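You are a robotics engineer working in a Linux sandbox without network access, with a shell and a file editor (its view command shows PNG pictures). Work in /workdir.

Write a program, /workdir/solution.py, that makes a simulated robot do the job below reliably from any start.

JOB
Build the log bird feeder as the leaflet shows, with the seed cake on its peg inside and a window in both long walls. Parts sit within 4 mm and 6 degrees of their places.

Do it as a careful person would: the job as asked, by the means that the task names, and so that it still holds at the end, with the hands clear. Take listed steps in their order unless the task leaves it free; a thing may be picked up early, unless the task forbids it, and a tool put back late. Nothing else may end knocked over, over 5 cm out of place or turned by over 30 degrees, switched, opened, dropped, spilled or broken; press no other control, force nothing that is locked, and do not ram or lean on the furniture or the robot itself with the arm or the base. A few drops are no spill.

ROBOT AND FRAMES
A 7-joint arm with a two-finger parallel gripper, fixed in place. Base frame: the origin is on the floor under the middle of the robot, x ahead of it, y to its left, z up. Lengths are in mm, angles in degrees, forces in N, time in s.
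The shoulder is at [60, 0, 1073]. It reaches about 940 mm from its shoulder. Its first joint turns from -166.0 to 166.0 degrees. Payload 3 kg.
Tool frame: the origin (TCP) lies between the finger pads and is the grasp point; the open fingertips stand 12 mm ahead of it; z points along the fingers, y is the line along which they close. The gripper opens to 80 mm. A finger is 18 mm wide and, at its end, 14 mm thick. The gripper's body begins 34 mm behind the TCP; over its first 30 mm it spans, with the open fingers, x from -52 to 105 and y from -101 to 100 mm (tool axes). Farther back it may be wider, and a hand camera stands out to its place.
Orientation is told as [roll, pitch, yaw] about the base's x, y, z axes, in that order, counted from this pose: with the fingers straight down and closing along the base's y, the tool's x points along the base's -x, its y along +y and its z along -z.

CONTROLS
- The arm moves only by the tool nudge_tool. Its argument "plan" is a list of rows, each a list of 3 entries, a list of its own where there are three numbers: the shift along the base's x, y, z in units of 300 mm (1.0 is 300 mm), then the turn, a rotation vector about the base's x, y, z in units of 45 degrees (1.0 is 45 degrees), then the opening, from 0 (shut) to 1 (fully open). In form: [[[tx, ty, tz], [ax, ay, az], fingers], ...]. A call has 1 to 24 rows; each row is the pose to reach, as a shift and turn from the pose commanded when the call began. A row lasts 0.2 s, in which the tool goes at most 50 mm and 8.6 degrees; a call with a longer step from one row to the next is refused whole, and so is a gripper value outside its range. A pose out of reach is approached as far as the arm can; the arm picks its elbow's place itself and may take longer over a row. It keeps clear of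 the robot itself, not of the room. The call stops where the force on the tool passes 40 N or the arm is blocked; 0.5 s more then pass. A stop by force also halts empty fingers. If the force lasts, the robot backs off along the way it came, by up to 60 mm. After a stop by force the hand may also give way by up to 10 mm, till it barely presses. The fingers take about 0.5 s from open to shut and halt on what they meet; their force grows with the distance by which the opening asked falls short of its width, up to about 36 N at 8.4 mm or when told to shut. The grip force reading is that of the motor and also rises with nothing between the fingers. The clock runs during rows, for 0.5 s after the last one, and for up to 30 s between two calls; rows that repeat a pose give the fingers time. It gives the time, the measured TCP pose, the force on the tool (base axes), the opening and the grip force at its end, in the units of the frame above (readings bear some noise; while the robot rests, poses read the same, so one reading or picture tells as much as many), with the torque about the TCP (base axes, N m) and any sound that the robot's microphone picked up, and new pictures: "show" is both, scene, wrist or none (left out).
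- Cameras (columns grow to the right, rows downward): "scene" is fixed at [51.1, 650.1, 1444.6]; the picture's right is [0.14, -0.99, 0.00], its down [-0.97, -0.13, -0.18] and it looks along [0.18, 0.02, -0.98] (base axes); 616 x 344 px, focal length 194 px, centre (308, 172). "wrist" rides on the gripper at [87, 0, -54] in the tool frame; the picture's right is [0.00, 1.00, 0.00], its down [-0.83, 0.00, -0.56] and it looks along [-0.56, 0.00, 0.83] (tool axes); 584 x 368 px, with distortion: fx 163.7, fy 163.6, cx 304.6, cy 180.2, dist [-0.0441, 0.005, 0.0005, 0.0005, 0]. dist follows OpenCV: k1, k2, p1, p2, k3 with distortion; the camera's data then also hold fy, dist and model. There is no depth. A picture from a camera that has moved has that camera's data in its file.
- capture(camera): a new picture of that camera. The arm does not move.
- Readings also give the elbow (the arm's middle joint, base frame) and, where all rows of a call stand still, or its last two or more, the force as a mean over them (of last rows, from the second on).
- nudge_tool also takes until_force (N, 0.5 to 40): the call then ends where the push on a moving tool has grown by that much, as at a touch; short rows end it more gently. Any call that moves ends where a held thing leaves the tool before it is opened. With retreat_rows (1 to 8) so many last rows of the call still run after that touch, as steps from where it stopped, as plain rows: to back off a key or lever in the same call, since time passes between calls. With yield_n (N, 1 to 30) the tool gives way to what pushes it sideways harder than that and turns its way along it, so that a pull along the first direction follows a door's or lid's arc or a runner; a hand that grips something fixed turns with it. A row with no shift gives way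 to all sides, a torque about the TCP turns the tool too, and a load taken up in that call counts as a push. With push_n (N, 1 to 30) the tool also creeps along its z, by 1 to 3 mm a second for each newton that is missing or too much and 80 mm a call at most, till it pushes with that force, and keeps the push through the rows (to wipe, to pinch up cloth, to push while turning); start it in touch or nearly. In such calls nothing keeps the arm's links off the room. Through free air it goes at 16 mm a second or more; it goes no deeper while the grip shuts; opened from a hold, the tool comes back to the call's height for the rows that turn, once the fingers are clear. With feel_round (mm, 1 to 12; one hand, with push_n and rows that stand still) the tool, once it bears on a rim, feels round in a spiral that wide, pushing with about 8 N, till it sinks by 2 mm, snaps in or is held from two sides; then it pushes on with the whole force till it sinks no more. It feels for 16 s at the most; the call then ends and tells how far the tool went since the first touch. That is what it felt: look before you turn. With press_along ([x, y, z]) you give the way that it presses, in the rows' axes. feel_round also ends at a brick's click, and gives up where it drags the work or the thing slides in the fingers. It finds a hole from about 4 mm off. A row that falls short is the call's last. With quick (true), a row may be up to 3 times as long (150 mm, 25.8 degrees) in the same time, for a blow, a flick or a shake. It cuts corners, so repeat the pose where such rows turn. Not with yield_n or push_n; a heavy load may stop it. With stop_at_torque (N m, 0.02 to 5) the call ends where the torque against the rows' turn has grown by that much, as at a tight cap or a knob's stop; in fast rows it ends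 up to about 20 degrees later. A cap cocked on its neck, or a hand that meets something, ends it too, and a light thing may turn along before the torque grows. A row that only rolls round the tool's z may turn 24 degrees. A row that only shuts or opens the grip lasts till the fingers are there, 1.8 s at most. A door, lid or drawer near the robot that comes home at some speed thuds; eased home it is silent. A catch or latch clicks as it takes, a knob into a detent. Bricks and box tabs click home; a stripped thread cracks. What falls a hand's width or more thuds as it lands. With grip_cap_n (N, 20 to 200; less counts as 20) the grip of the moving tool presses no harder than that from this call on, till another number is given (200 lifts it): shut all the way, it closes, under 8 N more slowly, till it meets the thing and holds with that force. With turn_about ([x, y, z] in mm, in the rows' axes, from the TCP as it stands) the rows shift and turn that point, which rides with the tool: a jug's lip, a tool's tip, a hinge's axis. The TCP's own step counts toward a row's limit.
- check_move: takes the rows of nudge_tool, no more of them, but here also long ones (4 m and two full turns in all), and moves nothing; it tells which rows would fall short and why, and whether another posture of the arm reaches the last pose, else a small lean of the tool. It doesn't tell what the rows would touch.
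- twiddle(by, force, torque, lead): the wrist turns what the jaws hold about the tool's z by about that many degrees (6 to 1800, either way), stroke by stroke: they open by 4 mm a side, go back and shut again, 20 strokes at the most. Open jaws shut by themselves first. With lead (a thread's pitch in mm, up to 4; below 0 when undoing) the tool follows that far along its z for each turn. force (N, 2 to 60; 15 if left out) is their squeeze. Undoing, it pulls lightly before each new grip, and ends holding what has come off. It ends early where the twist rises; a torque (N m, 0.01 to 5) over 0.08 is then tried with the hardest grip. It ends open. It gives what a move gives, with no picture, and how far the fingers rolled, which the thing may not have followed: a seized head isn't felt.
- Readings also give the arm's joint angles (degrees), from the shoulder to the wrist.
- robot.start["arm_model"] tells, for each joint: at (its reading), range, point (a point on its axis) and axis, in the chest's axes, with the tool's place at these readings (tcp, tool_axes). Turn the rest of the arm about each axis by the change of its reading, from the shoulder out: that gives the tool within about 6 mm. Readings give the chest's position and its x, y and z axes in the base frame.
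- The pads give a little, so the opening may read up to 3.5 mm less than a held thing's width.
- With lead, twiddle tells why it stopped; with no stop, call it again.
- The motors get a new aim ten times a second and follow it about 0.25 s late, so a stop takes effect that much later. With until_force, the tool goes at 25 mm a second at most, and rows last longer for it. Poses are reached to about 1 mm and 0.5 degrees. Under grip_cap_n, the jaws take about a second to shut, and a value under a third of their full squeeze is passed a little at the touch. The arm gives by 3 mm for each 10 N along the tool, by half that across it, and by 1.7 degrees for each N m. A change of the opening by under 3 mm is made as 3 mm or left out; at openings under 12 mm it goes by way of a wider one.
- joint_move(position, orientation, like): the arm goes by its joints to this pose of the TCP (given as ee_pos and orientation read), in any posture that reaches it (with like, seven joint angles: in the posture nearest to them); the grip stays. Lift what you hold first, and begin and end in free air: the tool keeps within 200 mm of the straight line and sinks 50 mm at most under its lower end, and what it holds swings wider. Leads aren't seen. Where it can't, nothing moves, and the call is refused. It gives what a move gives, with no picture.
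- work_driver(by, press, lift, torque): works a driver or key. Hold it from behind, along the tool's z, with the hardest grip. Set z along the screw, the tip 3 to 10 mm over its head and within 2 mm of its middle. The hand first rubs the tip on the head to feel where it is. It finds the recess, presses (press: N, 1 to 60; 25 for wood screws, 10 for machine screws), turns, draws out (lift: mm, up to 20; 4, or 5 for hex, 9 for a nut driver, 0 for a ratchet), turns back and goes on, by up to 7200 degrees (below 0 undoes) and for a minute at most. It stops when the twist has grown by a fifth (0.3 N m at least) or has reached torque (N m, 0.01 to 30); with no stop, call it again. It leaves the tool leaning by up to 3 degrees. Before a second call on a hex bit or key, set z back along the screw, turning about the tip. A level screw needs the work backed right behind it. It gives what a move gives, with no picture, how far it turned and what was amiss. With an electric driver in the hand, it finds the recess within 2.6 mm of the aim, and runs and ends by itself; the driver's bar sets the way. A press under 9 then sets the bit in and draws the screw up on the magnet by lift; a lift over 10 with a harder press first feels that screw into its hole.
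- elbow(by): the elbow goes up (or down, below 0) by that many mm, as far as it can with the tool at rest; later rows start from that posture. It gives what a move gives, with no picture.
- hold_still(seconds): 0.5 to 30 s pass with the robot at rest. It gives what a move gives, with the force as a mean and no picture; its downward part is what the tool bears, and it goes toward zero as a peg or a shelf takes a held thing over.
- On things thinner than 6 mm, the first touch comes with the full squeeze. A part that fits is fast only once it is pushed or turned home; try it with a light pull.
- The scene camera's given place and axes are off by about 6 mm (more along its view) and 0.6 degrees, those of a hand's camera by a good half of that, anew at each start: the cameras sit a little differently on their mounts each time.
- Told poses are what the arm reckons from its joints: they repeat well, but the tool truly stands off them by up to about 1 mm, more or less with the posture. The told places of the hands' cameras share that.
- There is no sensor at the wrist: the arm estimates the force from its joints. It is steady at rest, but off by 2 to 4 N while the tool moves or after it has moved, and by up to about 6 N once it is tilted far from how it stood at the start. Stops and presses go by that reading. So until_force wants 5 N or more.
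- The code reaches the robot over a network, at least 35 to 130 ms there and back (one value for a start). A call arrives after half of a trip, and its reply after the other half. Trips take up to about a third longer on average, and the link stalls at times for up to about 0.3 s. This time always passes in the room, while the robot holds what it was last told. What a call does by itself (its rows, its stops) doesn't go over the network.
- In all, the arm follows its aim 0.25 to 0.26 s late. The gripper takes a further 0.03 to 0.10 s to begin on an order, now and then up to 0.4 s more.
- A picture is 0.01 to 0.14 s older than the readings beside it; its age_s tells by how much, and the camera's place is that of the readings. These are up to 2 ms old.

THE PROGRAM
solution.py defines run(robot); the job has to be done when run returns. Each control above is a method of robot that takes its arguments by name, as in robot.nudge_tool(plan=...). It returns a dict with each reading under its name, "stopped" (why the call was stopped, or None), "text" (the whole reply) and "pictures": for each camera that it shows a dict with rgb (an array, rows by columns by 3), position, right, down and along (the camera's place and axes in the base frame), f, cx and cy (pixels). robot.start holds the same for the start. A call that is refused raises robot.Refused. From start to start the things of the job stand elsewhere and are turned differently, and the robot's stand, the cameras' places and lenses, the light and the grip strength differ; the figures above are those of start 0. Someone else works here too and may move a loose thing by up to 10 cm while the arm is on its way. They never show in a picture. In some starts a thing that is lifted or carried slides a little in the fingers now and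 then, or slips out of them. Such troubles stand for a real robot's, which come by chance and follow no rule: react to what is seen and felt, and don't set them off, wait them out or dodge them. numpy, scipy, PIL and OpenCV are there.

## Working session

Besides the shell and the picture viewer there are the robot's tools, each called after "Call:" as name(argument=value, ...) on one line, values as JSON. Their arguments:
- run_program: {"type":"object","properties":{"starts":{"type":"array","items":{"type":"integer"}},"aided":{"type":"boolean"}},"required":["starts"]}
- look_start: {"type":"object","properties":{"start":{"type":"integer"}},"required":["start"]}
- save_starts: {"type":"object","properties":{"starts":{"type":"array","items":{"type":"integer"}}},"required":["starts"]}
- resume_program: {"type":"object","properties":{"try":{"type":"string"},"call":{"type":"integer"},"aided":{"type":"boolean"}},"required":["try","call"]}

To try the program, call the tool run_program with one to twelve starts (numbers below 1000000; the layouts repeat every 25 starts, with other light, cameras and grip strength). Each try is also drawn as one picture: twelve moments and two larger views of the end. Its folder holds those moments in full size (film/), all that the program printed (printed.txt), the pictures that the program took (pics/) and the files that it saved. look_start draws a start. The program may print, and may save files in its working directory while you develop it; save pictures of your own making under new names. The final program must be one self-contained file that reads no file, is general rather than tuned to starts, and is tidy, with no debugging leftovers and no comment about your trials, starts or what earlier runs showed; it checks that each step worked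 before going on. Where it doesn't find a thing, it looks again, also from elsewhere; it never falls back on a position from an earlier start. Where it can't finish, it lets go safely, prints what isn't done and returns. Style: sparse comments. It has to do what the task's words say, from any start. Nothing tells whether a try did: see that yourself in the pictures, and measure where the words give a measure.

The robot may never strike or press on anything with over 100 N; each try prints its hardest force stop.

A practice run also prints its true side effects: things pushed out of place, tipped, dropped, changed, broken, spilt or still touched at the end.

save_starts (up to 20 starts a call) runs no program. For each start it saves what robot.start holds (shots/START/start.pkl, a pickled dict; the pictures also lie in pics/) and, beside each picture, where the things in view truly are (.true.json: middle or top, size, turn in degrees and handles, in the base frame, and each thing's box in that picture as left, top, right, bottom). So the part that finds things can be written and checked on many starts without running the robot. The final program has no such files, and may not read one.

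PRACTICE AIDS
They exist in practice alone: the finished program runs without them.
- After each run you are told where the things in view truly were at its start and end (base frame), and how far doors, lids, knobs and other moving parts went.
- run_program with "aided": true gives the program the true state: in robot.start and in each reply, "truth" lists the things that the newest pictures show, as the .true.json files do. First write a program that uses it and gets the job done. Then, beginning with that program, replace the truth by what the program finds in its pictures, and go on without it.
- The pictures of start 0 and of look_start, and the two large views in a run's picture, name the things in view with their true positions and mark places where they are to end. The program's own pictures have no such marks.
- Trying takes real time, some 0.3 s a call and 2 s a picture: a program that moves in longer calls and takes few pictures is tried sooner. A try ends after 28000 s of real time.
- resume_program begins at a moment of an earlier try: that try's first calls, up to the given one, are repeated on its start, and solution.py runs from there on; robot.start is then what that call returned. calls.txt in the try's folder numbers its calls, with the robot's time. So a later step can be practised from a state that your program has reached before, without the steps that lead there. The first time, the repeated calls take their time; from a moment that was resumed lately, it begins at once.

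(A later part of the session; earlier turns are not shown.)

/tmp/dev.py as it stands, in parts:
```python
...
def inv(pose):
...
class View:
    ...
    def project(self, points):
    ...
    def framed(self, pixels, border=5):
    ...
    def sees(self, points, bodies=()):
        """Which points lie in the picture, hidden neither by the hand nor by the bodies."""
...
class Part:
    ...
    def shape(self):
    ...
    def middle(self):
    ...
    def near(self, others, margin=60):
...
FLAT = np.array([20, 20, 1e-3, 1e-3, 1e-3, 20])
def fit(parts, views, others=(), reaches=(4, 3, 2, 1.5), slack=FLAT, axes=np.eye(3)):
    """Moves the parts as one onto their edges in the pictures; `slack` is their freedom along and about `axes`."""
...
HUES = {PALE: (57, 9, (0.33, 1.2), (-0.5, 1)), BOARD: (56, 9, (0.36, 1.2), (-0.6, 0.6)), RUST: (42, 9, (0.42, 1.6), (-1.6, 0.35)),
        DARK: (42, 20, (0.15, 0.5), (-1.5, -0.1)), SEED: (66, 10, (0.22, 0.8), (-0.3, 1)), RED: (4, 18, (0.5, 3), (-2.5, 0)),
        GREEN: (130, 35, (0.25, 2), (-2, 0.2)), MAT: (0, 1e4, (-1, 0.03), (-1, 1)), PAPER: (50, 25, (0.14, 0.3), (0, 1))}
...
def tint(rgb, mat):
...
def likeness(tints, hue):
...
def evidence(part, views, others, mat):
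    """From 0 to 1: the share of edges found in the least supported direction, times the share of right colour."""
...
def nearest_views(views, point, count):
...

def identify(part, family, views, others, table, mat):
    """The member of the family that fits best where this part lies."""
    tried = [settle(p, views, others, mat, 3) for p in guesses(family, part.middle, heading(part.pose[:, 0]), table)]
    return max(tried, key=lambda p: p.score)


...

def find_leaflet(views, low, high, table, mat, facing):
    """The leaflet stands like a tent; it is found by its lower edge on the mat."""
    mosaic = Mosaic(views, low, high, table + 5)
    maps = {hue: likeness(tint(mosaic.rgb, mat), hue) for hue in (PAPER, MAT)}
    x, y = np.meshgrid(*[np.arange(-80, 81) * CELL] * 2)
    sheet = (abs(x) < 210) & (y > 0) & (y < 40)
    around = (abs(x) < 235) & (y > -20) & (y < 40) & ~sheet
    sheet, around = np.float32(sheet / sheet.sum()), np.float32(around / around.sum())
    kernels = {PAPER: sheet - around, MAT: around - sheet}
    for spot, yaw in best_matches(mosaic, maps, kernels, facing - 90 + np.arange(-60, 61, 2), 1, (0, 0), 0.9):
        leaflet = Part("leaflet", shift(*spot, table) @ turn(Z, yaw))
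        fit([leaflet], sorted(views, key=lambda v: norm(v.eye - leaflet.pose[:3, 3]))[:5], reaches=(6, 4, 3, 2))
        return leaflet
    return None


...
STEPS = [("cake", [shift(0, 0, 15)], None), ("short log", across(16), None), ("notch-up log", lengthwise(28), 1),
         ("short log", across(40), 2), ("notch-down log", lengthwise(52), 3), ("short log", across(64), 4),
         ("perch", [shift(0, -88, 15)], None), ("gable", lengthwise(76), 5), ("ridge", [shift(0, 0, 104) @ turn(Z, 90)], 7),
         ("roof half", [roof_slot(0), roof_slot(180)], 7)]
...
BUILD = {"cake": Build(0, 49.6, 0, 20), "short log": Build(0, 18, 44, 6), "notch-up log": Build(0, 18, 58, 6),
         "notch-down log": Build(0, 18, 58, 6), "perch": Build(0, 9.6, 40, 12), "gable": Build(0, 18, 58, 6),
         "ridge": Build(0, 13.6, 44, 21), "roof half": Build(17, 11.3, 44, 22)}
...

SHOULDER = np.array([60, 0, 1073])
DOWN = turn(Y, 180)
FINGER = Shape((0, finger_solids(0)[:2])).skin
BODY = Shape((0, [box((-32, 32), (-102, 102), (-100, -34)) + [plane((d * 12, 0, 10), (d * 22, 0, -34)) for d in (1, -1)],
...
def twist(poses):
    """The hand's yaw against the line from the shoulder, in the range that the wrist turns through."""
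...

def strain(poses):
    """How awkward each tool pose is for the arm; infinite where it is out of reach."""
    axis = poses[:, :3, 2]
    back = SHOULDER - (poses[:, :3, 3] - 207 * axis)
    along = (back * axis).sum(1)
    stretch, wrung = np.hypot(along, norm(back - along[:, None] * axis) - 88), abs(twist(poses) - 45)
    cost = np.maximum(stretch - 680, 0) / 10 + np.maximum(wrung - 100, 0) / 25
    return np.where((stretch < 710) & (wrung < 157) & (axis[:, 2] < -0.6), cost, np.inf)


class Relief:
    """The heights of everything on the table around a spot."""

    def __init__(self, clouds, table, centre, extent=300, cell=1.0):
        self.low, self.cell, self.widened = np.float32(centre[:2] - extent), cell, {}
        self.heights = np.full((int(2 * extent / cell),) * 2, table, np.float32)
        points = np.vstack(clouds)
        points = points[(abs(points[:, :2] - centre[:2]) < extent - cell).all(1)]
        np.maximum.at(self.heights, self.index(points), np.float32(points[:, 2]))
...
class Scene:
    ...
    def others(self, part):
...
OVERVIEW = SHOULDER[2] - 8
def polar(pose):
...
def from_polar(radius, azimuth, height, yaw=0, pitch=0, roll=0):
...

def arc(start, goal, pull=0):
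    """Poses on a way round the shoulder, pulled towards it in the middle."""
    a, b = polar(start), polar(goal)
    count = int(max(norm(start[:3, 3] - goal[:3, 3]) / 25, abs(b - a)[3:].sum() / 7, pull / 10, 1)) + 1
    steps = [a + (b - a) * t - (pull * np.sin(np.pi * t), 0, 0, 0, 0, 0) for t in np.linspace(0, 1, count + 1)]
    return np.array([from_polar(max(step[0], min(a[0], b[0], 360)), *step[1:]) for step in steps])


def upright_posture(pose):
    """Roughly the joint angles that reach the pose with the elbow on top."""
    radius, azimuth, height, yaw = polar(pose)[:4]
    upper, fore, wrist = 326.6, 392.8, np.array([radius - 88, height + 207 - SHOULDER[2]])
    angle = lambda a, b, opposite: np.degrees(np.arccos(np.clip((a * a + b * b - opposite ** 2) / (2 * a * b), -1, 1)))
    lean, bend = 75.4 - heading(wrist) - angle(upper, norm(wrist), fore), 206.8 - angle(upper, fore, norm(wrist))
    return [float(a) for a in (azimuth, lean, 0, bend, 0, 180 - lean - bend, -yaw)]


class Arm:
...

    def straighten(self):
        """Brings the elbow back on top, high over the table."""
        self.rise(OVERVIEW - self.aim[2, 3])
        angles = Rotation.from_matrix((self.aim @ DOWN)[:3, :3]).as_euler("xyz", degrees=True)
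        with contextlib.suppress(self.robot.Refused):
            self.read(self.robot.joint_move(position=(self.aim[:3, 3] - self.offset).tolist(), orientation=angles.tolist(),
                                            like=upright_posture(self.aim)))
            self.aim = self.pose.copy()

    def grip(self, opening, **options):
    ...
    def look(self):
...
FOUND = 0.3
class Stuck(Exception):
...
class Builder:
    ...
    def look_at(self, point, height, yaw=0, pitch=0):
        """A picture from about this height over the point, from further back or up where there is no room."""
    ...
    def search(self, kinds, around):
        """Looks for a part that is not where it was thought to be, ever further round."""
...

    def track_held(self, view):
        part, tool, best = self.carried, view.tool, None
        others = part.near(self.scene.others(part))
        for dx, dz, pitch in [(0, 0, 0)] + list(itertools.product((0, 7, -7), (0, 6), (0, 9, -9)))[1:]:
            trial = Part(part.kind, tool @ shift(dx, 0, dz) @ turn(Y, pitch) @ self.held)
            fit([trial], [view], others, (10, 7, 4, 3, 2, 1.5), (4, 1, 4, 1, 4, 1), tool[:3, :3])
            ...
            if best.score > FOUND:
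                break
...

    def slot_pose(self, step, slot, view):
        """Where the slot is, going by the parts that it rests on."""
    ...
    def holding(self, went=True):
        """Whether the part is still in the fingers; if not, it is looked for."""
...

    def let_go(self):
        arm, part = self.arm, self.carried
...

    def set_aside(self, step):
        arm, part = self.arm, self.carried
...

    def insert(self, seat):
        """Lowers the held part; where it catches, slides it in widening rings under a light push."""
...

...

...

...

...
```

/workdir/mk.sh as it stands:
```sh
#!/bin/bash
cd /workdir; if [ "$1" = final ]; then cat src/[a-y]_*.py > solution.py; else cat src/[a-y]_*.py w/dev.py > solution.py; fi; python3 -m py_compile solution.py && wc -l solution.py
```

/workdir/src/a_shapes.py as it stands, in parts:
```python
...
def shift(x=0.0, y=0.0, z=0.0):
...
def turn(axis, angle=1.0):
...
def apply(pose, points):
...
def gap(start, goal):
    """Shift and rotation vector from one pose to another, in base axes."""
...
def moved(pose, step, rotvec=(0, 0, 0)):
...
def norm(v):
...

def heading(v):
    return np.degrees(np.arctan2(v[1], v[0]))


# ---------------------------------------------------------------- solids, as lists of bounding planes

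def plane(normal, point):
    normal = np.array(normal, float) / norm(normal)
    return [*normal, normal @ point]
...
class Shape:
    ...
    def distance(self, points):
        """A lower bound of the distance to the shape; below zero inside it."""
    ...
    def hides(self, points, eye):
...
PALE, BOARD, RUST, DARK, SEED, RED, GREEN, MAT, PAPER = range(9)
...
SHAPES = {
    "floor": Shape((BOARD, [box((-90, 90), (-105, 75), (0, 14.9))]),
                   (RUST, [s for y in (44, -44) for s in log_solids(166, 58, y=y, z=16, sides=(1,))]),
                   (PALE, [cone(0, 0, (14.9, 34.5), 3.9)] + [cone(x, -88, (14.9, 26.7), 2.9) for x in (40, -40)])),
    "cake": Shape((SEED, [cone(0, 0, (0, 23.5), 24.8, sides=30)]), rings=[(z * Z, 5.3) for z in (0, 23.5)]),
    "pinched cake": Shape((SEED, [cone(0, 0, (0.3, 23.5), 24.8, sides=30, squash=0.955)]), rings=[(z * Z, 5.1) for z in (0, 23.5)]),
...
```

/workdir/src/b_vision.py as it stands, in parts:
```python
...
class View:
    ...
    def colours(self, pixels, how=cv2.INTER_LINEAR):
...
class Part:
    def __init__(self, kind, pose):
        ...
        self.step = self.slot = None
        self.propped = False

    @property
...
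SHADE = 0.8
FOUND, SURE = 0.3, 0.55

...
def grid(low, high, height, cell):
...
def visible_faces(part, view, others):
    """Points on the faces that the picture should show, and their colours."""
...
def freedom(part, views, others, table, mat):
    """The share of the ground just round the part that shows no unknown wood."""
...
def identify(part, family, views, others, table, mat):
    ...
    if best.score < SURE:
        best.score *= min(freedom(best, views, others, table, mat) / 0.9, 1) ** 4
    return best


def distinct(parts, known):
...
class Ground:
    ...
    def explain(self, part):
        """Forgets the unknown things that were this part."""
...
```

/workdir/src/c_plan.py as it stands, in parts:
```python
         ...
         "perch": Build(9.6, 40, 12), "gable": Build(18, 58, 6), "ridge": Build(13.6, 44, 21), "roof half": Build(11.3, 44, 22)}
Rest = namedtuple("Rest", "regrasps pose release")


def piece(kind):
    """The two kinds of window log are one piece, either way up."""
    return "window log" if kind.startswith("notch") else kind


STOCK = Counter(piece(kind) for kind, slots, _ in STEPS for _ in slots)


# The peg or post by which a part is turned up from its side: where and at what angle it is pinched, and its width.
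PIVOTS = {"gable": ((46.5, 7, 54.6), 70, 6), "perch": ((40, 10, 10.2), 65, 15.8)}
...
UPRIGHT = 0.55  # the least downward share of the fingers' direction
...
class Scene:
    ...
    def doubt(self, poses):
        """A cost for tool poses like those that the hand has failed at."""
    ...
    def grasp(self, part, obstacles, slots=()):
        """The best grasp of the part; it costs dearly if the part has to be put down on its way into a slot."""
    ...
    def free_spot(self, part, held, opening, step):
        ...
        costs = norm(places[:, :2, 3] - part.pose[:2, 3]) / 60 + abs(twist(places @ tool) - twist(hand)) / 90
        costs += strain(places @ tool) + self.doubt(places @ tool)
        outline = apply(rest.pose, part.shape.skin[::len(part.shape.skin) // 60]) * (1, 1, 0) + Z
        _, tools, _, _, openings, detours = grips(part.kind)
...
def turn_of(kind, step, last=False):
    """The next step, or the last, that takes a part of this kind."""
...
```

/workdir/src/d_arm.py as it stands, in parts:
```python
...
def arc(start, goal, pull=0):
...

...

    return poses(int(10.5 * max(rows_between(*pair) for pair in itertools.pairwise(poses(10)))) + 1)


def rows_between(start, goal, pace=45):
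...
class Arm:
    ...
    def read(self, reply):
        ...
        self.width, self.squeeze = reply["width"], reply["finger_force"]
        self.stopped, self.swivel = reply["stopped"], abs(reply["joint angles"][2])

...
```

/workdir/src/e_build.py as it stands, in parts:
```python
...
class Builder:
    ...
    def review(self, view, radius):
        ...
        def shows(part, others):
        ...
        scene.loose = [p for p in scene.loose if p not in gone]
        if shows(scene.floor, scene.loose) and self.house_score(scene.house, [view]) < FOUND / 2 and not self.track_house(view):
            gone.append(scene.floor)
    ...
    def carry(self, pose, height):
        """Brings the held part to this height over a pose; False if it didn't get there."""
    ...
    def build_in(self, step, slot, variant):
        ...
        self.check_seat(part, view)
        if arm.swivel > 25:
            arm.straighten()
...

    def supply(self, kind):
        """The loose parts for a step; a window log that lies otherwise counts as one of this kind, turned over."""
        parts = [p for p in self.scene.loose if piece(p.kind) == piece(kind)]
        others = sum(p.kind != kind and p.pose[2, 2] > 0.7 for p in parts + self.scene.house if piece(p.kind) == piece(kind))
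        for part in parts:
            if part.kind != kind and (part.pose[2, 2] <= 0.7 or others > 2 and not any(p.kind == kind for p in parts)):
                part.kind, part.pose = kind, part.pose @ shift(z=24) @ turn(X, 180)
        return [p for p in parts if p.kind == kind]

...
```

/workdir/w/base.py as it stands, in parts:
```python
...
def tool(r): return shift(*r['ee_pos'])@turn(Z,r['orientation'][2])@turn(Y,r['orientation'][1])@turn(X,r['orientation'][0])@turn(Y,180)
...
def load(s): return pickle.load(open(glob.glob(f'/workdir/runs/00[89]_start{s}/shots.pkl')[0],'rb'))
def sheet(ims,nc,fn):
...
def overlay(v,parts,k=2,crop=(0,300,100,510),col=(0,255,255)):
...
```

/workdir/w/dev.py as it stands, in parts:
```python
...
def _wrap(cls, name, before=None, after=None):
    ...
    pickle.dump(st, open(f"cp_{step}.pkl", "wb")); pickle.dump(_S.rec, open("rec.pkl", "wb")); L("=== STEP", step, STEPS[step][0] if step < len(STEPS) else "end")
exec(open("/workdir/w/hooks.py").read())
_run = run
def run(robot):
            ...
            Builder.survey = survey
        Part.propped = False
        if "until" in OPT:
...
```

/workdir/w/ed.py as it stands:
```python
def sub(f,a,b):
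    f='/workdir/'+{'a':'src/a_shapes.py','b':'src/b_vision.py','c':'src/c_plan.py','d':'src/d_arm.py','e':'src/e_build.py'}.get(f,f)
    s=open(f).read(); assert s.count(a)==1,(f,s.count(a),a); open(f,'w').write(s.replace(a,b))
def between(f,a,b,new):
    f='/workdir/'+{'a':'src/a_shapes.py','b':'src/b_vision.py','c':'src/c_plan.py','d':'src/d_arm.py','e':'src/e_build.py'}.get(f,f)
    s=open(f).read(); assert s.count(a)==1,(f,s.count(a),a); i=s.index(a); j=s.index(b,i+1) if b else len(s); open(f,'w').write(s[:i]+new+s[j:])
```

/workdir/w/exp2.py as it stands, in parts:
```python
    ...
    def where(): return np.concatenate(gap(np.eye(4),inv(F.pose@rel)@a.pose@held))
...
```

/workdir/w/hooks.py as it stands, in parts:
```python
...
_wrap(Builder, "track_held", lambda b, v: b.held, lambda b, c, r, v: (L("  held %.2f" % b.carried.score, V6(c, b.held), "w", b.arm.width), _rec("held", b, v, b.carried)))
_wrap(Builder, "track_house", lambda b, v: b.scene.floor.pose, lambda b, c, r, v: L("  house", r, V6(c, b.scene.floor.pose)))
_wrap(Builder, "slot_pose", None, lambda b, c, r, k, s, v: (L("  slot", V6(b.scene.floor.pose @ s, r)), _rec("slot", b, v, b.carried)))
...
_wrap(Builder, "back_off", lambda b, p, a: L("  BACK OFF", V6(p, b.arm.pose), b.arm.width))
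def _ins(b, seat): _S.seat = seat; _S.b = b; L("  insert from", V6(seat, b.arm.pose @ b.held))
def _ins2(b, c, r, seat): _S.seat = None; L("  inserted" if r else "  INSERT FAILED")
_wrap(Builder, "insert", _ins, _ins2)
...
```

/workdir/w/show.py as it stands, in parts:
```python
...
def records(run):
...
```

```bash
cd /workdir/w; cat > t9.py <<'EOF'
from ed import *
# F4
sub('b','''        self.propped = False
''','''        self.propped = self.doubtful = False
''')
sub('b','''def identify(part, family''','''def tell_window(part, views, others, mat):
    """Settles on which side a window log is cut out, by what shows through it; it stays doubtful if the views don't tell."""
    wood = {}
    for kind, z in (("notch-up log", 21.5), ("notch-down log", 2.5)):
        gap_points, shares = np.array(list(itertools.product(np.linspace(-22, 22, 9), (-4, 0, 4), [z]))), [[0.5] * 6]
        for view in nearest_views(views, part.middle, 8):
            eye = apply(inv(part.pose), view.eye)
            beyond = gap_points + 40 * (gap_points - eye) / norm(gap_points - eye)[:, None]
            clear = apply(part.pose, gap_points[~np.any([SHAPES[kind].hides(beyond + d * Y, eye) for d in (1.5, -1.5)], axis=0)])
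            pixels = view.project(clear[view.sees(clear, part.near(others))])
            shares += [likeness(tint(view.colours(pixels[None])[0], mat), RUST, SHADE)] if len(pixels) else []
        wood[kind] = np.concatenate(shares).mean()
    part.doubtful = np.ptp(list(wood.values())) < 0.35
    part.kind = part.kind if part.doubtful else min(wood, key=wood.get)


def identify(part, family''')
sub('b','''        best.score *= min(freedom(best, views, others, table, mat) / 0.9, 1) ** 4
''','''        best.score *= min(freedom(best, views, others, table, mat) / 0.9, 1) ** 4
    if piece(best.kind) == "window log":
        tell_window(best, views, others, mat)
''')
sub('c','''def piece(kind):
    """The two kinds of window log are one piece, either way up."""
    return "window log" if kind.startswith("notch") else kind


STOCK = Counter(piece(kind) for kind, slots, _ in STEPS for _ in slots)


# The peg''','''STOCK = Counter(piece(kind) for kind, slots, _ in STEPS for _ in slots)

# The peg''')
sub('c','''"regrasps pose release")


STOCK''','''"regrasps pose release")
STOCK''')
open('/workdir/src/a_shapes.py','a').write('''

def piece(kind):
    """The two kinds of window log are one piece, either way up."""
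    return "window log" if kind.startswith("notch") else kind
''')
sub('e','''        parts = [p for p in self.scene.loose if piece(p.kind) == piece(kind)]
''','''        parts = [p for p in self.scene.loose if piece(p.kind) == piece(kind)]
        for part, side in itertools.product(parts, (1, -1)):
            if part.doubtful:
                view = self.look_at(part.middle + side * 130 * part.pose[:3, 1] * (1, 1, 0), 130)
                tell_window(part, [view], self.scene.others(part), self.mat)
''')
# F2
sub('b','''def find_leaflet(''','''def house_moves(house, view, others, mat, count):
    """Shifts and turns on the table that bring the house's colours to where the picture shows them, the best first."""
    centre, floor, options = house[0].middle, house[0].shape, []
    tints = tint(view.image / np.float32(64), mat)
    maps = np.array([cv2.GaussianBlur(likeness(tints, hue, SHADE), (0, 0), 2) for hue in range(len(HUES))])
    offsets = grid((-132, -132), (133, 133), 0, 6).reshape(-1, 3)
    rim = np.array([(x, y, 0) for x, y in itertools.product(*np.linspace(floor.low - 9, floor.high + 9, 16).T[:2])])
    rim = rim[floor.distance(rim) > 8]
    for yaw in range(-60, 61, 5):
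        spin = shift(*centre) @ turn(Z, yaw) @ shift(*-centre)
        turned = [Part(p.kind, spin @ p.pose) for p in house]
        spots, hues = map(np.concatenate, zip(*(visible_faces(p, view, turned + others) for p in turned)))
        around = apply(turned[0].pose, rim)
        around, every = around[view.sees(around, turned + others)], len(spots) // 150 + 1
        spots, hues = np.vstack([spots[::every], around]), np.concatenate([hues[::every], np.full(len(around), MAT)])
        pixels = view.project(spots + offsets[:, None])
        x, y = np.moveaxis(np.int32(pixels * view.framed(pixels)[..., None]), -1, 0)
        scores = maps[hues, y, x].mean(1)
        options.append((scores.max(), shift(*offsets[scores.argmax()]) @ spin))
    return [move for _, move in sorted(options, key=lambda option: -option[0])[:count]]


def find_leaflet(''')
between('e','        if shows(scene.floor, scene.loose) and','    def track_held(','''        if shows(scene.floor, scene.loose) and evidence(scene.house, [view], scene.loose, self.mat) < HOUSE and not self.track_house(view):
            gone.append(scene.floor)
        return gone

    def refit_house(self, moves, views, slack):
        """Fits the house to the pictures, starting from each of the moves; False if it isn't there."""
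        scene, trials = self.scene, []
        for move in moves:
            house = [Part(p.kind, shift(z=scene.table - scene.floor.pose[2, 3]) @ move @ p.pose) for p in scene.house]
            fit(house, views, house[0].near(scene.loose), (6, 4, 2.5, 1.5), slack)
            trials.append((evidence(house, views, scene.loose, self.mat), house))
        score, house = max(trials, key=lambda trial: trial[0])
        for part, fitted in zip(scene.house, house) if score > HOUSE else ():
            part.pose = fitted.pose
        return score > HOUSE

    def track_house(self, view):
        return self.refit_house([np.eye(4)], [view], (3, 3, 0.3, 1e-3, 1e-3, 2))

    def find_house(self):
        scene, centre = self.scene, self.scene.floor.middle
        for height in (250, 290, 210):
            views = [self.look_at(centre, height, yaw) for yaw in (0, 80)]
            moves = [move for view in views for move in house_moves(scene.house, view, scene.loose, self.mat, 3)]
            if self.refit_house(moves, views, FLAT):
                return scene.ground.explain(scene.floor)
        raise Stuck("the feeder is no longer where it stood, and was not found again")

''')
sub('b','FOUND, SURE = 0.3, 0.55','HOUSE, FOUND, SURE = 0.2, 0.3, 0.55  # the least evidence for the house, for a part, and for a part beyond doubt')
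# F3 + F1
between('e','    def insert(self, seat):','    def supply(','''    def insert(self, seat, depth, enough):
        """Lowers the held part till it is `enough` near its seat; where it catches, slides it in widening rings under a light push."""
        arm, spot = self.arm, (0, 0, 0)

        def at(height, x, y, yaw):
            return moved(seat @ shift(x, y) @ turn(Z, yaw), height * Z) @ inv(self.held)

        def height():
            return (inv(seat) @ arm.pose @ self.held)[2, 3] / seat[2, 2]

        for _ in range(4):
            arm.move(at(-2, *spot), pace=2, until_force=8)
            level = height()
            if level < enough:
                return True
            for radius in (0.7, 1.3, 1.9, 2.5)[:3 if level < 2.2 else 4]:
                wiggle = 1 if level < 0.7 * depth else 0.2 * radius
                ring = [(radius * np.cos(a), radius * np.sin(a), wiggle * np.sin(2 * a + 0.8))
                        for a in np.linspace(0, 2 * np.pi, int(6 + 4 * radius))]
                arm.run([at(level - 1.4, *point) for point in ring])
                if height() < level - 0.8:
                    spot = ring[-1]
                    break
            else:
                return False
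        return False

    def build_in(self, step, slot, variant):
        arm, scene, part, depth = self.arm, self.scene, self.carried, BUILD[self.carried.kind].depth
        seat = scene.floor.pose @ slot @ variant
        # A roof half hides the house from the camera, unless the hand stands back.
        back = -70 * seat[:3, 0] * np.sign(self.held[0, 0]) * (part.kind == "roof half")
        if not self.carry(moved(seat, back), depth + 14):
            return
        for enough in (1.2, 1.8, 2.4):
            view = arm.look()
            self.track_held(view)
            if not self.track_house(view):
                self.set_aside(step)
                return self.find_house()
            seat = self.slot_pose(step, slot, view) @ variant
            above = moved(seat @ inv(self.held), (depth + 14) * Z)
            arm.move(above, pace=15)
            arm.move(moved(above, -11 * Z), pace=6)
            if self.insert(seat, depth, enough):
                break
            arm.move(above, moved(above, back), pace=6)
            if not self.holding():
                return
        else:
            return scene.failed.append(seat @ inv(self.held))
        square = scene.floor.pose @ slot @ variant @ inv(self.held)
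        square[2, 3] = arm.pose[2, 3] + 0.3
        arm.move(square, pace=1.5)
        self.let_go(back)
        view = arm.look()
        self.track_house(view)
        part.step, part.slot = step, slot if part.kind == "roof half" else slot @ variant
        scene.loose.remove(part)
        scene.house.append(part)
        self.check_seat(part, view)
        if arm.swivel > 25:
            arm.straighten()

    def check_seat(self, part, view):
        """Measures how a part of the house sits; if it is out of its place, it counts as loose again."""
        scene, pose, trials = self.scene, self.slot_pose(part.step, part.slot, view), []
        for height, pitch, roll in ((0, 0, 0), (6, 0, 0), (3, 3, 0), (3, -3, 0), (2, 0, 12), (2, 0, -12)):
            trial = Part(part.kind, moved(pose, height * Z) @ turn(Y, pitch) @ turn(X, roll))
            fit([trial], [view], scene.others(part), (5, 3, 2, 1.5), (2, 2, 2, 1, 2, 1), pose[:3, :3])
            trial.score = evidence([trial], [view], scene.others(part), self.mat)
            trials.append(trial)
        best = max(trials, key=lambda p: p.score + 0.05 * (p is trials[0]))
        step, rotvec = gap(pose, best.pose)
        part.score = best.score
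        if best.score > FOUND and norm(best.skin - apply(pose, part.shape.skin)).max() < 3.6:
            part.pose = moved(pose, step * (1, 1, 0), rotvec * Z)
            return
        scene.house.remove(part)
        part.pose, part.propped = best.pose, True
        if best.score > FOUND + 0.1:
            scene.loose.append(part)
        else:
            self.search(part.middle)

''')
between('e','    def let_go(self):','    def set_aside(','''    def let_go(self, aside=0):
        arm, part = self.arm, self.carried
        part.pose, self.carried = arm.pose @ self.held, None
        arm.grip(self.hold.width + 4)
        clear = arm.aim @ shift(z=-30)
        arm.move(clear, moved(clear, 20 * Z + aside), pace=12)

''')
sub('c','''        costs += strain(places @ tool) + self.doubt(places @ tool)
''','''        costs += strain(places @ tool) + self.doubt(places @ tool) + np.maximum(300 - norm(places[:, :2, 3] - centre[:2]), 0) / 30
''')
# F5
between('c','def strain(poses):','class Relief:','''def strain(poses):
    """How awkward each tool pose is for the arm; infinite where it is out of reach."""
    axis = poses[:, :3, 2]
    back = SHOULDER - (poses[:, :3, 3] - 207 * axis)
    along, outward = (back * axis).sum(1), -back[:, :2] / norm(back[:, :2])[:, None]
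    stretch, wrung = np.hypot(along, norm(back - along[:, None] * axis) - 88), abs(twist(poses) - 45)
    forearm = 77.8 - np.degrees(np.arctan2(back[:, 2], norm(back[:, :2]) - 88)) - corner(FOREARM, stretch, UPPER_ARM)
    folded = np.degrees(np.arctan2((axis[:, :2] * outward).sum(1), -axis[:, 2])) - forearm
    cost = np.maximum(abs(stretch - 460) - 220, 0) / 10 + np.maximum(wrung - 100, 0) / 25 + np.maximum(folded, 0) / 4
    return np.where((stretch > 190) & (stretch < 710) & (wrung < 157) & (axis[:, 2] < -UPRIGHT), cost, np.inf)


''')
sub('c','''SHOULDER = np.array([60, 0, 1073])
''','''SHOULDER = np.array([60, 0, 1073])
UPPER_ARM, FOREARM = 326.6, 392.8
''')
sub('a','''def heading(v):
    return np.degrees(np.arctan2(v[1], v[0]))
''','''def heading(v):
    return np.degrees(np.arctan2(v[1], v[0]))


def corner(a, b, opposite):
    """The angle between two sides of a triangle."""
    return np.degrees(np.arccos(np.clip((a * a + b * b - opposite ** 2) / (2 * a * b), -1, 1)))
''')
between('d','    upper, fore, wrist = 326.6','    return [float(a)','''    wrist = np.array([radius - 88, height + 207 - SHOULDER[2]])
    lean, bend = 75.4 - heading(wrist) - corner(UPPER_ARM, norm(wrist), FOREARM), 206.8 - corner(UPPER_ARM, FOREARM, norm(wrist))
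''')
between('d','def arc(start','    return poses(int(10.5','''def arc(start, goal, pull=0):
    """Poses a row apart on a way round the shoulder, pulled towards it in the middle; a tilted hand is set upright to swing round."""
    a, b = polar(start), polar(goal)
    swung = abs(b[3] - a[3]) > 40

    def pose(t):
        radius, azimuth, height, yaw, pitch, roll = a + (b - a) * t
        if swung:
            yaw = np.interp(t, (0.15, 0.85), (a[3], b[3]))
            pitch, roll = a[4:] * max(1 - 4 * t, 0) + b[4:] * max(4 * t - 3, 0)
        return from_polar(max(radius - pull * np.sin(np.pi * t), min(a[0], b[0], 360)), azimuth, height, yaw, pitch, roll)

    def poses(count):
        return np.array([pose(t) for t in np.linspace(0, 1, count + 1)])

''')
sub('d','''    swung = abs(b[3] - a[3]) > 40
''','''    swung = abs(b[3] - a[3]) > 40 and max(norm(a[4:]), norm(b[4:])) > 25
''')
between('d','    def straighten(self):','        angles = Rotation','''    def straighten(self):
        """Brings the elbow back on top, high over the table; a wrist that has flipped over is first bent outward."""
        radius, azimuth, _, yaw = polar(self.aim)[:4]
        flipped = abs(self.joints[4]) > 100 and self.joints[5] < 0
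        self.move(moved(self.aim, (OVERVIEW - self.aim[2, 3]) * Z, -50 * flipped * turn(Z, azimuth)[:3, 1]))
        goal = from_polar(np.clip(radius, 400, 750), azimuth, OVERVIEW, np.clip(yaw, -90, 180))
''')
sub('d','''Rotation.from_matrix((self.aim @ DOWN)[:3, :3]).as_euler("xyz", degrees=True)
        with''','''Rotation.from_matrix((goal @ DOWN)[:3, :3]).as_euler("xyz", degrees=True)
        with''')
sub('d','''position=(self.aim[:3, 3] - self.offset).tolist(), orientation=angles.tolist(),
                                            like=upright_posture(self.aim)))''','''position=(goal[:3, 3] - self.offset).tolist(), orientation=angles.tolist(),
                                            like=upright_posture(goal)))''')
sub('d','self.stopped, self.swivel = reply["stopped"], abs(reply["joint angles"][2])','self.stopped, self.joints = reply["stopped"], reply["joint angles"]')
sub('e','if arm.swivel > 25:','if abs(arm.joints[2]) > 25:')
sub('w/hooks.py','def _ins(b, seat):','def _ins(b, seat, *a):')
sub('w/hooks.py','def _ins2(b, c, r, seat):','def _ins2(b, c, r, seat, *a):')
sub('w/dev.py','Part.propped = False','Part.propped = Part.doubtful = False')
EOF
python3 t9.py; cat > t9.py <<'EOF'
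from st import *
rng=np.random.default_rng(1)
for run,tags in (('034_start203',('spot','gone')),('034_start224',('spot',)),('034_start208',('spot',)),('034_start210',('spot',)),('034_start204',('spot','seated'))):
    rec,get=records(run)
    for i in [i for i,r in enumerate(rec) if r['tag'] in tags][-4:]:
        r,v,P=get(i); house=[p for p,q in zip(P,r['parts']) if q[2]=='house']; loose=[p for p in P if p not in house]
        if norm(house[0].middle[:2]-v.eye[:2])>170: continue
        a=rng.uniform(0,6.3); d=rng.uniform(40,100); c=house[0].middle
        ch=shift(*c+d*np.array([np.cos(a),np.sin(a),0]))@turn(Z,rng.uniform(-35,35))@shift(*-c)
        h2=[Part(p.kind,ch@p.pose) for p in house]; t0=time.time(); res=[]
        for m in house_moves(h2,v,loose,r['mat'],3):
            h3=[Part(p.kind,m@p.pose) for p in h2]; e0=gap(house[0].pose,h3[0].pose); fit(h3,[v],loose,(6,4,2.5,1.5),FLAT); e=gap(house[0].pose,h3[0].pose)
            res.append('%.0f/%.0f->%.1f/%.1f %.2f'%(norm(e0[0]),e0[1][2],norm(e[0]),e[1][2],evidence(h3,[v],loose,r['mat'])))
        print(run,i,len(house),'h %.0f'%(v.eye[2]-740),' | '.join(res),'%.1fs'%(time.time()-t0))
EOF
OMP_NUM_THREADS=1 python3 t9.py
```

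```text
034_start203 77 13 h 377 6/0->2.2/0.2 0.25 | 8/-5->6.1/-4.1 0.15 | 11/5->10.2/5.6 0.13 1.2s
034_start203 78 13 h 377 2/-0->0.3/0.1 0.36 | 2/5->0.9/1.5 0.26 | 3/10->2.6/9.2 0.11 1.5s
034_start210 1 1 h 264 6/-2->2.2/-0.3 0.31 | 7/3->4.4/0.9 0.28 | 4/-7->2.4/-3.7 0.18 0.7s
034_start204 91 17 h 181 85/-2->85.0/-2.2 0.07 | 84/-7->84.9/-7.4 0.04 | 90/-12->90.7/-12.9 0.04 1.6s
034_start204 93 17 h 219 68/46->68.2/46.4 0.01 | 64/36->63.9/36.1 0.01 | 121/-64->121.1/-64.0 0.01 1.4s
034_start204 95 17 h 302 60/48->59.6/48.2 0.01 | 57/43->57.2/42.5 0.01 | 59/53->58.4/53.6 0.01 1.6s
034_start204 97 17 h 301 54/43->53.5/42.0 0.02 | 50/48->49.1/47.3 0.02 | 68/73->66.9/72.2 0.02 1.9s
```

```bash
cd /workdir/w; cat > t9.py <<'EOF'
from st import *
rec,get=records('034_start204'); ims=[]
for i in (91,93,95,97):
    r,v,P=get(i); house=[p for p,q in zip(P,r['parts']) if q[2]=='house']; loose=[p for p in P if p not in house]
    spots,hues=map(np.concatenate,zip(*(visible_faces(p,v,P) for p in house)))
    t=tint(v.colours(v.project(spots)[None])[0],r['mat'])
    print(r['tag'],{int(h):(int((hues==h).sum()),round(float(likeness(t,h,SHADE)[hues==h].mean()),2)) for h in set(hues)},evidence(house,[v],loose,r['mat']))
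    ims.append(overlay(v,P,1.4,(0,300,60,540)))
sheet(ims,2,'a.png')
EOF
OMP_NUM_THREADS=1 python3 t9.py; grep -A20 'STEP 10' ../runs/034_start204/log.txt
```

```text
seated {0: (51, 0.66), 1: (32, 0.79), 2: (99, 0.62), 4: (2, 0.0), 5: (35, 1.0), 6: (51, 0.96)} 0.39172988539952897
seated {0: (14, 1.0), 1: (28, 0.99), 3: (53, 1.0), 5: (4, 1.0)} 0.47198624559162783
seated {0: (10, 0.98), 2: (2, 0.61), 3: (36, 0.92), 5: (9, 0.99)} 0.5583223560139955
seated {0: (35, 0.89), 2: (3, 0.52), 3: (12, 0.58), 5: (55, 0.79)} 0.5363973213743837
 331  571 1187 === STEP 10 end
 333  577 1193   house True [-0.22 -0.91  0.41 -0.   -0.   -0.05]
 333  577 1193   slot [-0.  0.  0. -0.  0.  0.]
 333  577 1193   seated 0.50 [-0.26  0.41 -0.    0.    0.   -0.33]
 335  579 1197   house True [-0.01  1.35 -0.34 -0.   -0.   -0.01]
 335  579 1197   slot [-0.23  0.64  0.29  0.    0.1  -0.23]
 335  579 1197   seated 0.72 [-0.54  1.18  0.52  0.    0.07 -0.17]
 337  581 1200   house True [-0.41 -0.52 -0.06  0.   -0.   -0.01]
 337  581 1200   slot [ 0.9  -0.63 -0.28 -0.    0.1  -0.23]
 337  581 1200   seated 0.69 [ 0.2   0.72  0.32 -0.   -0.15  0.34]
 338  582 1201 END pics 86
```

View /workdir/w/a.png

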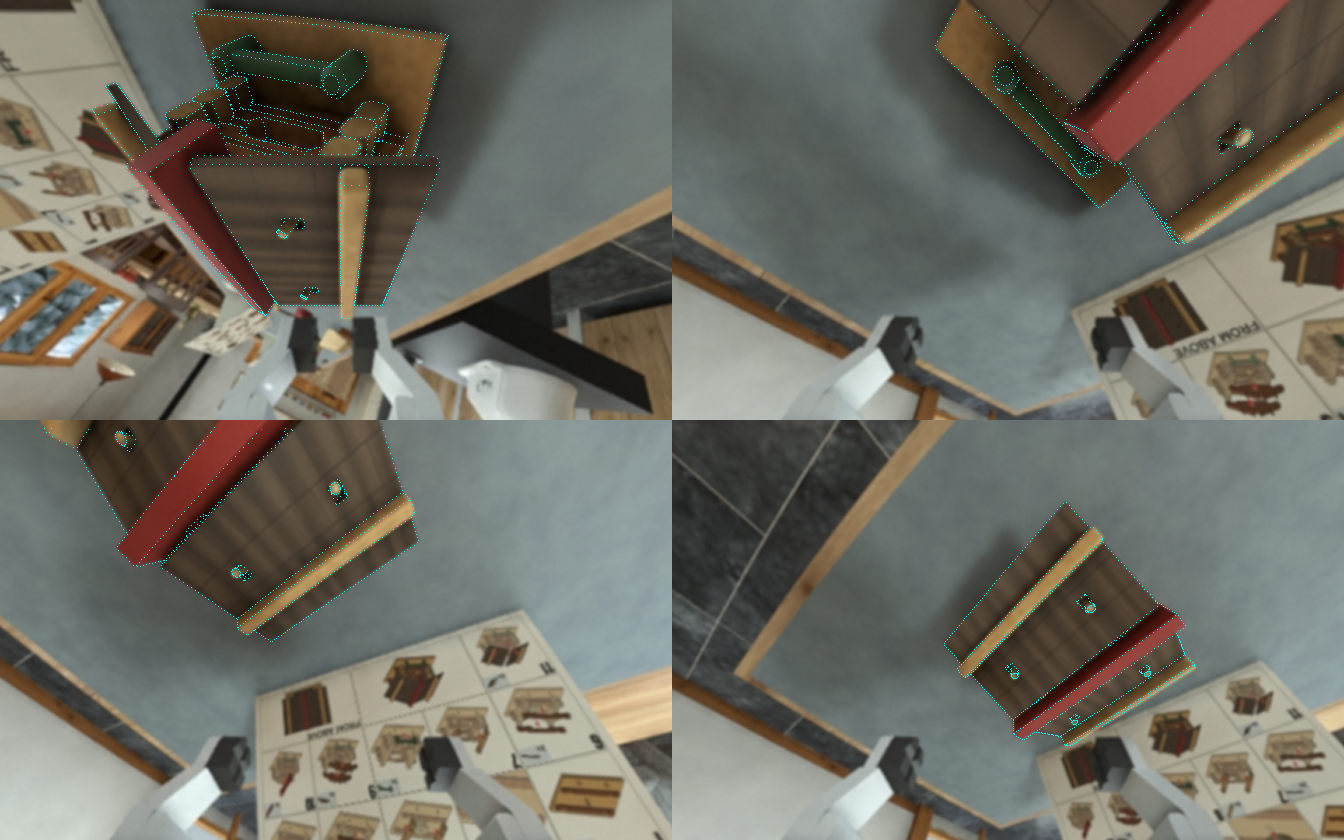

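```bash
cd /workdir/w; cat > t9.py <<'EOF'
from st import *
for k,s in SHAPES.items(): print(k,len(s.spots),[(int(h),int(((s.hues==h)&(s.normals[:,2]>.9)).sum())) for h in set(s.hues)])
rec,get=records('034_start204')
r,v,P=get(97)
for p in P[-2:]:
    spots, normals = apply(p.pose, p.shape.spots), p.shape.normals @ p.pose[:3, :3].T
    f=(normals * (v.eye - spots)).sum(1) > 0.4 * norm(v.eye - spots)
    print(p.kind,p.middle,v.eye,f.sum(),len(v.sees(spots[f])),len(v.sees(spots[f],[p])),len(v.sees(spots[f],P)))
EOF
OMP_NUM_THREADS=1 python3 t9.py
```

```text
floor 829 [(0, 3), (1, 172), (2, 50)]
cake 164 [(4, 37)]
pinched cake 158 [(4, 34)]
short log 194 [(0, 17)]
notch-up log 253 [(2, 28)]
notch-down log 253 [(2, 25)]
perch 214 [(6, 11)]
gable 374 [(0, 2), (2, 48)]
ridge 193 [(5, 14)]
roof half 466 [(0, 14), (3, 173)]
leaflet 784 [(8, 0)]
roof half [332.85 552.72 853.82] [ 322.87  356.62 1040.83] 55 55 54 26
roof half [355.2  430.75 853.82] [ 322.87  356.62 1040.83] 188 188 188 188
```

```bash
cd /workdir/w; cat > t9.py <<'EOF'
from st import *
rng=np.random.default_rng(1)
for s in (204,208,214,223,203,224,210,201):
    rec,get=records('034_start%d'%s); seen=set()
    for i in [i for i,r in enumerate(rec) if r['tag'] in ('spot','seated','gone')]:
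        r=rec[i]; eye=apply(r['tool'],CAMERA); aim=apply(r['tool'],(40,0,0))
        if eye[2]-740<255 or norm(r['parts'][0][1][:2,3]-aim[:2])>125 or r['pic'] in seen: continue
        seen.add(r['pic'])
        r,v,P=get(i); house=[p for p,q in zip(P,r['parts']) if q[2]=='house' or q[2]=='me' and r['tag']=='seated']; loose=[p for p in P if p not in house]
        c=house[0].middle
        ch=shift(*aim[:2],c[2])@turn(Z,rng.uniform(-35,35))@shift(*-c)
        h2=[Part(p.kind,ch@p.pose) for p in house]; t0=time.time(); res=[]
        for m in house_moves(h2,v,loose,r['mat'],3):
            h3=[Part(p.kind,m@p.pose) for p in h2]; e0=gap(house[0].pose,h3[0].pose); fit(h3,[v],loose,(6,4,2.5,1.5),FLAT); e=gap(house[0].pose,h3[0].pose)
            res.append('%.0f/%.0f->%.1f/%.1f %.2f'%(norm(e0[0]),e0[1][2],norm(e[0]),e[1][2],evidence(h3,[v],loose,r['mat'])))
        print(s,i,len(house),'h %.0f d %.0f'%(v.eye[2]-740,norm(c[:2]-aim[:2])),' | '.join(res),'%.1fs'%(time.time()-t0))
EOF
OMP_NUM_THREADS=1 python3 t9.py
```

```text
204 67 14 h 267 d 1 1/1->0.4/-0.0 0.51 | 1/-4->0.3/-3.0 0.21 | 2/6->1.7/4.3 0.15 1.6s
204 95 18 h 302 d 102 7/7->5.8/6.2 0.10 | 13/2->11.2/0.1 0.18 | 6/-3->3.5/-2.2 0.30 1.8s
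204 97 18 h 301 d 102 1/-5->0.4/-0.8 0.48 | 0/0->0.1/-0.2 0.62 | 2/-10->2.8/-8.5 0.09 1.9s
208 94 18 h 296 d 102 1/1->0.1/0.0 0.70 | 7/-4->6.3/-1.6 0.17 | 4/6->3.6/5.6 0.14 1.8s
208 96 18 h 296 d 103 4/2->0.7/0.3 0.60 | 2/-3->0.8/-1.1 0.28 | 4/7->3.2/5.9 0.13 1.9s
214 90 18 h 298 d 101 2/-0->0.1/-0.0 0.65 | 1/5->0.9/2.9 0.15 | 8/-5->6.1/-3.9 0.17 1.9s
214 92 18 h 298 d 101 1/-2->0.2/-0.2 0.68 | 2/3->0.3/0.3 0.57 | 12/8->11.9/7.8 0.09 2.0s
223 95 18 h 292 d 101 3/-1->0.1/-0.0 0.71 | 4/4->2.5/2.2 0.17 | 3/-6->1.8/-5.1 0.14 1.9s
223 97 18 h 293 d 99 1/-2->0.0/-0.0 0.68 | 6/3->3.2/2.1 0.19 | 6/-7->5.1/-6.1 0.10 1.8s
203 69 13 h 262 d 59 1/2->0.2/0.2 0.25 | 2/-3->1.4/-1.1 0.19 | 1/7->1.3/6.5 0.11 1.4s
203 74 13 h 275 d 40 2/-2->0.3/-0.6 0.29 | 2/3->1.2/1.3 0.23 | 7/-7->6.5/-6.6 0.11 1.5s
203 77 13 h 377 d 94 3/-2->0.3/-0.3 0.35 | 4/3->0.6/0.6 0.31 | 11/8->10.3/6.8 0.11 1.5s
203 78 13 h 377 d 92 2/3->0.5/0.8 0.32 | 3/-2->0.6/-0.2 0.33 | 7/8->5.7/6.6 0.10 1.6s
224 75 14 h 264 d 29 5/0->3.3/0.1 0.17 | 3/-5->3.5/-4.2 0.13 | 6/5->5.3/4.2 0.12 1.6s
224 79 14 h 276 d 43 4/1->1.4/0.9 0.30 | 2/-4->1.5/-2.5 0.20 | 3/6->2.3/5.8 0.13 1.6s
224 83 14 h 378 d 48 5/2->2.4/0.8 0.32 | 2/-3->0.3/-0.1 0.50 | 10/7->9.3/5.5 0.17 1.6s
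224 85 14 h 263 d 1 1/-1->0.1/-0.0 0.33 | 2/4->2.0/2.8 0.12 | 8/-6->7.7/-5.1 0.09 1.7s
224 89 14 h 276 d 45 3/-2->2.0/-1.4 0.25 | 2/3->1.2/2.6 0.19 | 4/-7->3.6/-6.4 0.15 1.7s
224 93 14 h 377 d 49 1/-1->0.2/0.2 0.51 | 2/4->0.4/0.5 0.49 | 1/-6->0.4/-3.3 0.22 1.7s
201 0 1 h 264 d 1 0/-2->0.3/-0.0 0.76 | 1/3->0.2/0.1 0.76 | 5/-7->3.5/-4.4 0.16 0.8s
201 63 13 h 264 d 139 7/-2->6.0/-2.5 0.15 | 6/3->5.4/2.4 0.15 | 7/-7->7.2/-7.3 0.12 1.6s
```

```bash
cd /workdir/w; cat > t9.py <<'EOF'
from ed import *
between('e','    def refit_house(','    def track_held(','''    def refit_house(self, moves, views):
        """Fits the house to the pictures, starting from each of the moves; False if it isn't there."""
        scene = self.scene
        score, house = fit_house(scene.house, [shift(z=scene.table - scene.floor.pose[2, 3]) @ m for m in moves], views, scene.loose, self.mat)
        if HOUSE / 2 < score < 0.35 or len(moves) > 1:
            nudges = [shift(d) for d in (0, 3, -3)] + [shift(y=d) for d in (3, -3)] + [turn(Z, d) for d in (3, -3)]
            score, house = fit_house(house, [house[0].pose @ n @ inv(house[0].pose) for n in nudges], views, scene.loose, self.mat)
        for part, fitted in zip(scene.house, house) if score > HOUSE else ():
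            part.pose = fitted.pose
        return score > HOUSE

    def track_house(self, view):
        return self.refit_house([np.eye(4)], [view])

    def find_house(self):
        scene, centre = self.scene, self.scene.floor.middle
        for height in (250, 290, 210):
            views = [self.look_at(centre, height, yaw) for yaw in (0, 80)]
            if self.refit_house([move for view in views for move in house_moves(scene.house, view, scene.loose, self.mat, 2)], views):
                return scene.ground.explain(scene.floor)
        raise Stuck("the feeder is no longer where it stood, and was not found again")

''')
sub('b','''def house_moves(''','''def fit_house(house, moves, views, others, mat):
    """The evidence for the house and its parts as fitted, from the best of the moves."""
    trials = [[Part(p.kind, move @ p.pose) for p in house] for move in moves]
    for trial in trials:
        fit(trial, views, trial[0].near(others), (6, 4, 2.5, 1.5), (3, 3, 0.3, 1e-3, 1e-3, 2))
    return max(((evidence(trial, views, others, mat), trial) for trial in trials), key=lambda pair: pair[0])


def house_moves(''')
sub('w/hooks.py','''_wrap(Builder, "track_house", lambda b, v: b.scene.floor.pose, lambda b, c, r, v: L("  house", r, V6(c, b.scene.floor.pose)))''','''_fh = fit_house
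def fit_house(*a): r = _fh(*a); _S.hs = getattr(_S, "hs", []) + [round(r[0], 2)]; return r
_wrap(Builder, "track_house", lambda b, v: (setattr(_S, "hs", []), b.scene.floor.pose)[1], lambda b, c, r, v: L("  house", r, _S.hs, V6(c, b.scene.floor.pose)))''')
EOF
python3 t9.py; cat > t9.py <<'EOF'
from st import *
for r,z,yaw,p in ((524,803,158,45),(555,860,142,-45),(544,877,-38,-45),(300,760,0,0),(300,760,0,-10),(400,760,0,0),(470,806,0,0),(500,900,0,-22),(750,760,0,-45),(500,760,90,45),(868,760,0,-30),(890,760,0,-45)):
    print(r,z,yaw,p,strain(from_polar(r,30,z,yaw,p)[None]))
path=arc(from_polar(572,52,893,144,-45),from_polar(544,54,934,-39,-45)); print(len(path),np.array([polar(p)[3:5] for p in path[::4]]).round().T, max(rows_between(a,b) for a,b in itertools.pairwise(path)))
print(len(arc(from_polar(572,52,893,144,0),from_polar(544,54,934,-39,0))))
EOF
OMP_NUM_THREADS=1 python3 t9.py
```

```text
524 803 158 45 [9.55]
555 860 142 -45 [0.]
544 877 -38 -45 [3.43]
300 760 0 0 [1.52]
300 760 0 -10 [7.39]
400 760 0 0 [0.]
470 806 0 0 [0.]
500 900 0 -22 [0.]
750 760 0 -45 [4.19]
500 760 90 45 [0.]
868 760 0 -30 [inf]
890 760 0 -45 [inf]
38 [[144. 144. 127.  98.  70.  42.  14. -15. -39. -39.]
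 [-45. -26.  -6.  -0.  -0.  -0.  -0.  -1. -21. -40.]] 1.0665339588477212
25
```

```bash
cd /workdir/w; cat > t9.py <<'EOF'
from st import *
Part.doubtful=False
done=set()
for f in sorted(glob.glob('/workdir/runs/03[14]_*/cp_0.pkl'),reverse=True):
    s=int(f.split('start')[1].split('/')[0])%25
    if s in done: continue
    done.add(s); sc=pickle.load(open(f,'rb'))['scene']; out=[]
    for p in sc.loose:
        r=norm(p.middle[:2]-SHOULDER[:2])
        if r>760 or r<330:
            step=turn_of(p.kind,0); g=sc.grasp(p,sc.house,STEPS[step][1])
            out.append('%s r%.0f c%.0f'%(p.kind[:7],r,g.cost)+(' x%.0f p%.0f'%(g.tool[0,3],np.degrees(np.arcsin(g.tool[0,2]))) if g.tool is not None else ''))
    print(s,'floor r%.0f'%norm(sc.floor.middle[:2]-SHOULDER[:2]),' | '.join(out))
print(sorted(set(range(25))-done))
EOF
OMP_NUM_THREADS=1 python3 t9.py
```

```text
24 floor r535 roof ha r787 c2 x-27 p0 | notch-u r862 c12 x-36 p20
23 floor r473 ridge r292 c1 x0 p10 | notch-u r872 c7 x-36 p20
22 floor r555 roof ha r863 c13 x-27 p20
20 floor r527 roof ha r769 c2 x9 p-10 | notch-u r799 c4 x-36 p10
14 floor r616 notch-u r819 c4 x-36 p10 | notch-u r876 c13 x-36 p20
10 floor r544 gable r329 c0 x-0 p0
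9 floor r643 roof ha r866 cinf | notch-d r763 c3 x-36 p0 | notch-u r784 c3 x-36 p0 | short l r833 c11 x-18 p20
8 floor r466 notch-u r775 c3 x-36 p0 | notch-u r824 c4 x-36 p10
6 floor r413 notch-u r764 c3 x-36 p0 | short l r815 c4 x-18 p10
4 floor r579 roof ha r847 c6 x-27 p20 | perch r812 c8 x-9 p10
3 floor r485 roof ha r884 c32 x72 p-20
1 floor r565 roof ha r802 c3 x27 p-10
21 floor r620 roof ha r779 c2 x18 p-10 | notch-u r855 c6 x-36 p20 | gable r811 c8 x-18 p10 | notch-d r792 c3 x-36 p0 | notch-u r821 c4 x-36 p10
19 floor r643 short l r819 c5 x-18 p10 | gable r799 c5 x-18 p0 | notch-u r782 c3 x-36 p0 | notch-u r847 c6 x-36 p20
16 floor r475 short l r798 c2 x-9 p10
15 floor r563 ridge r310 c0 x-9 p0 | notch-u r831 c14 x-36 p0
12 floor r563 notch-u r767 c3 x36 p0 | roof ha r804 c2 x-9 p10
11 floor r570 roof ha r773 c2 x0 p0
7 floor r570 notch-u r825 c4 x-36 p10 | notch-u r866 c8 x-36 p20
5 floor r570 roof ha r764 c2 x-9 p0 | notch-u r824 c11 x-36 p10
2 floor r510 short l r787 c2 x-9 p10 | short l r763 c1 x-9 p0 | notch-u r787 c3 x-36 p0
[0, 13, 17, 18]
```

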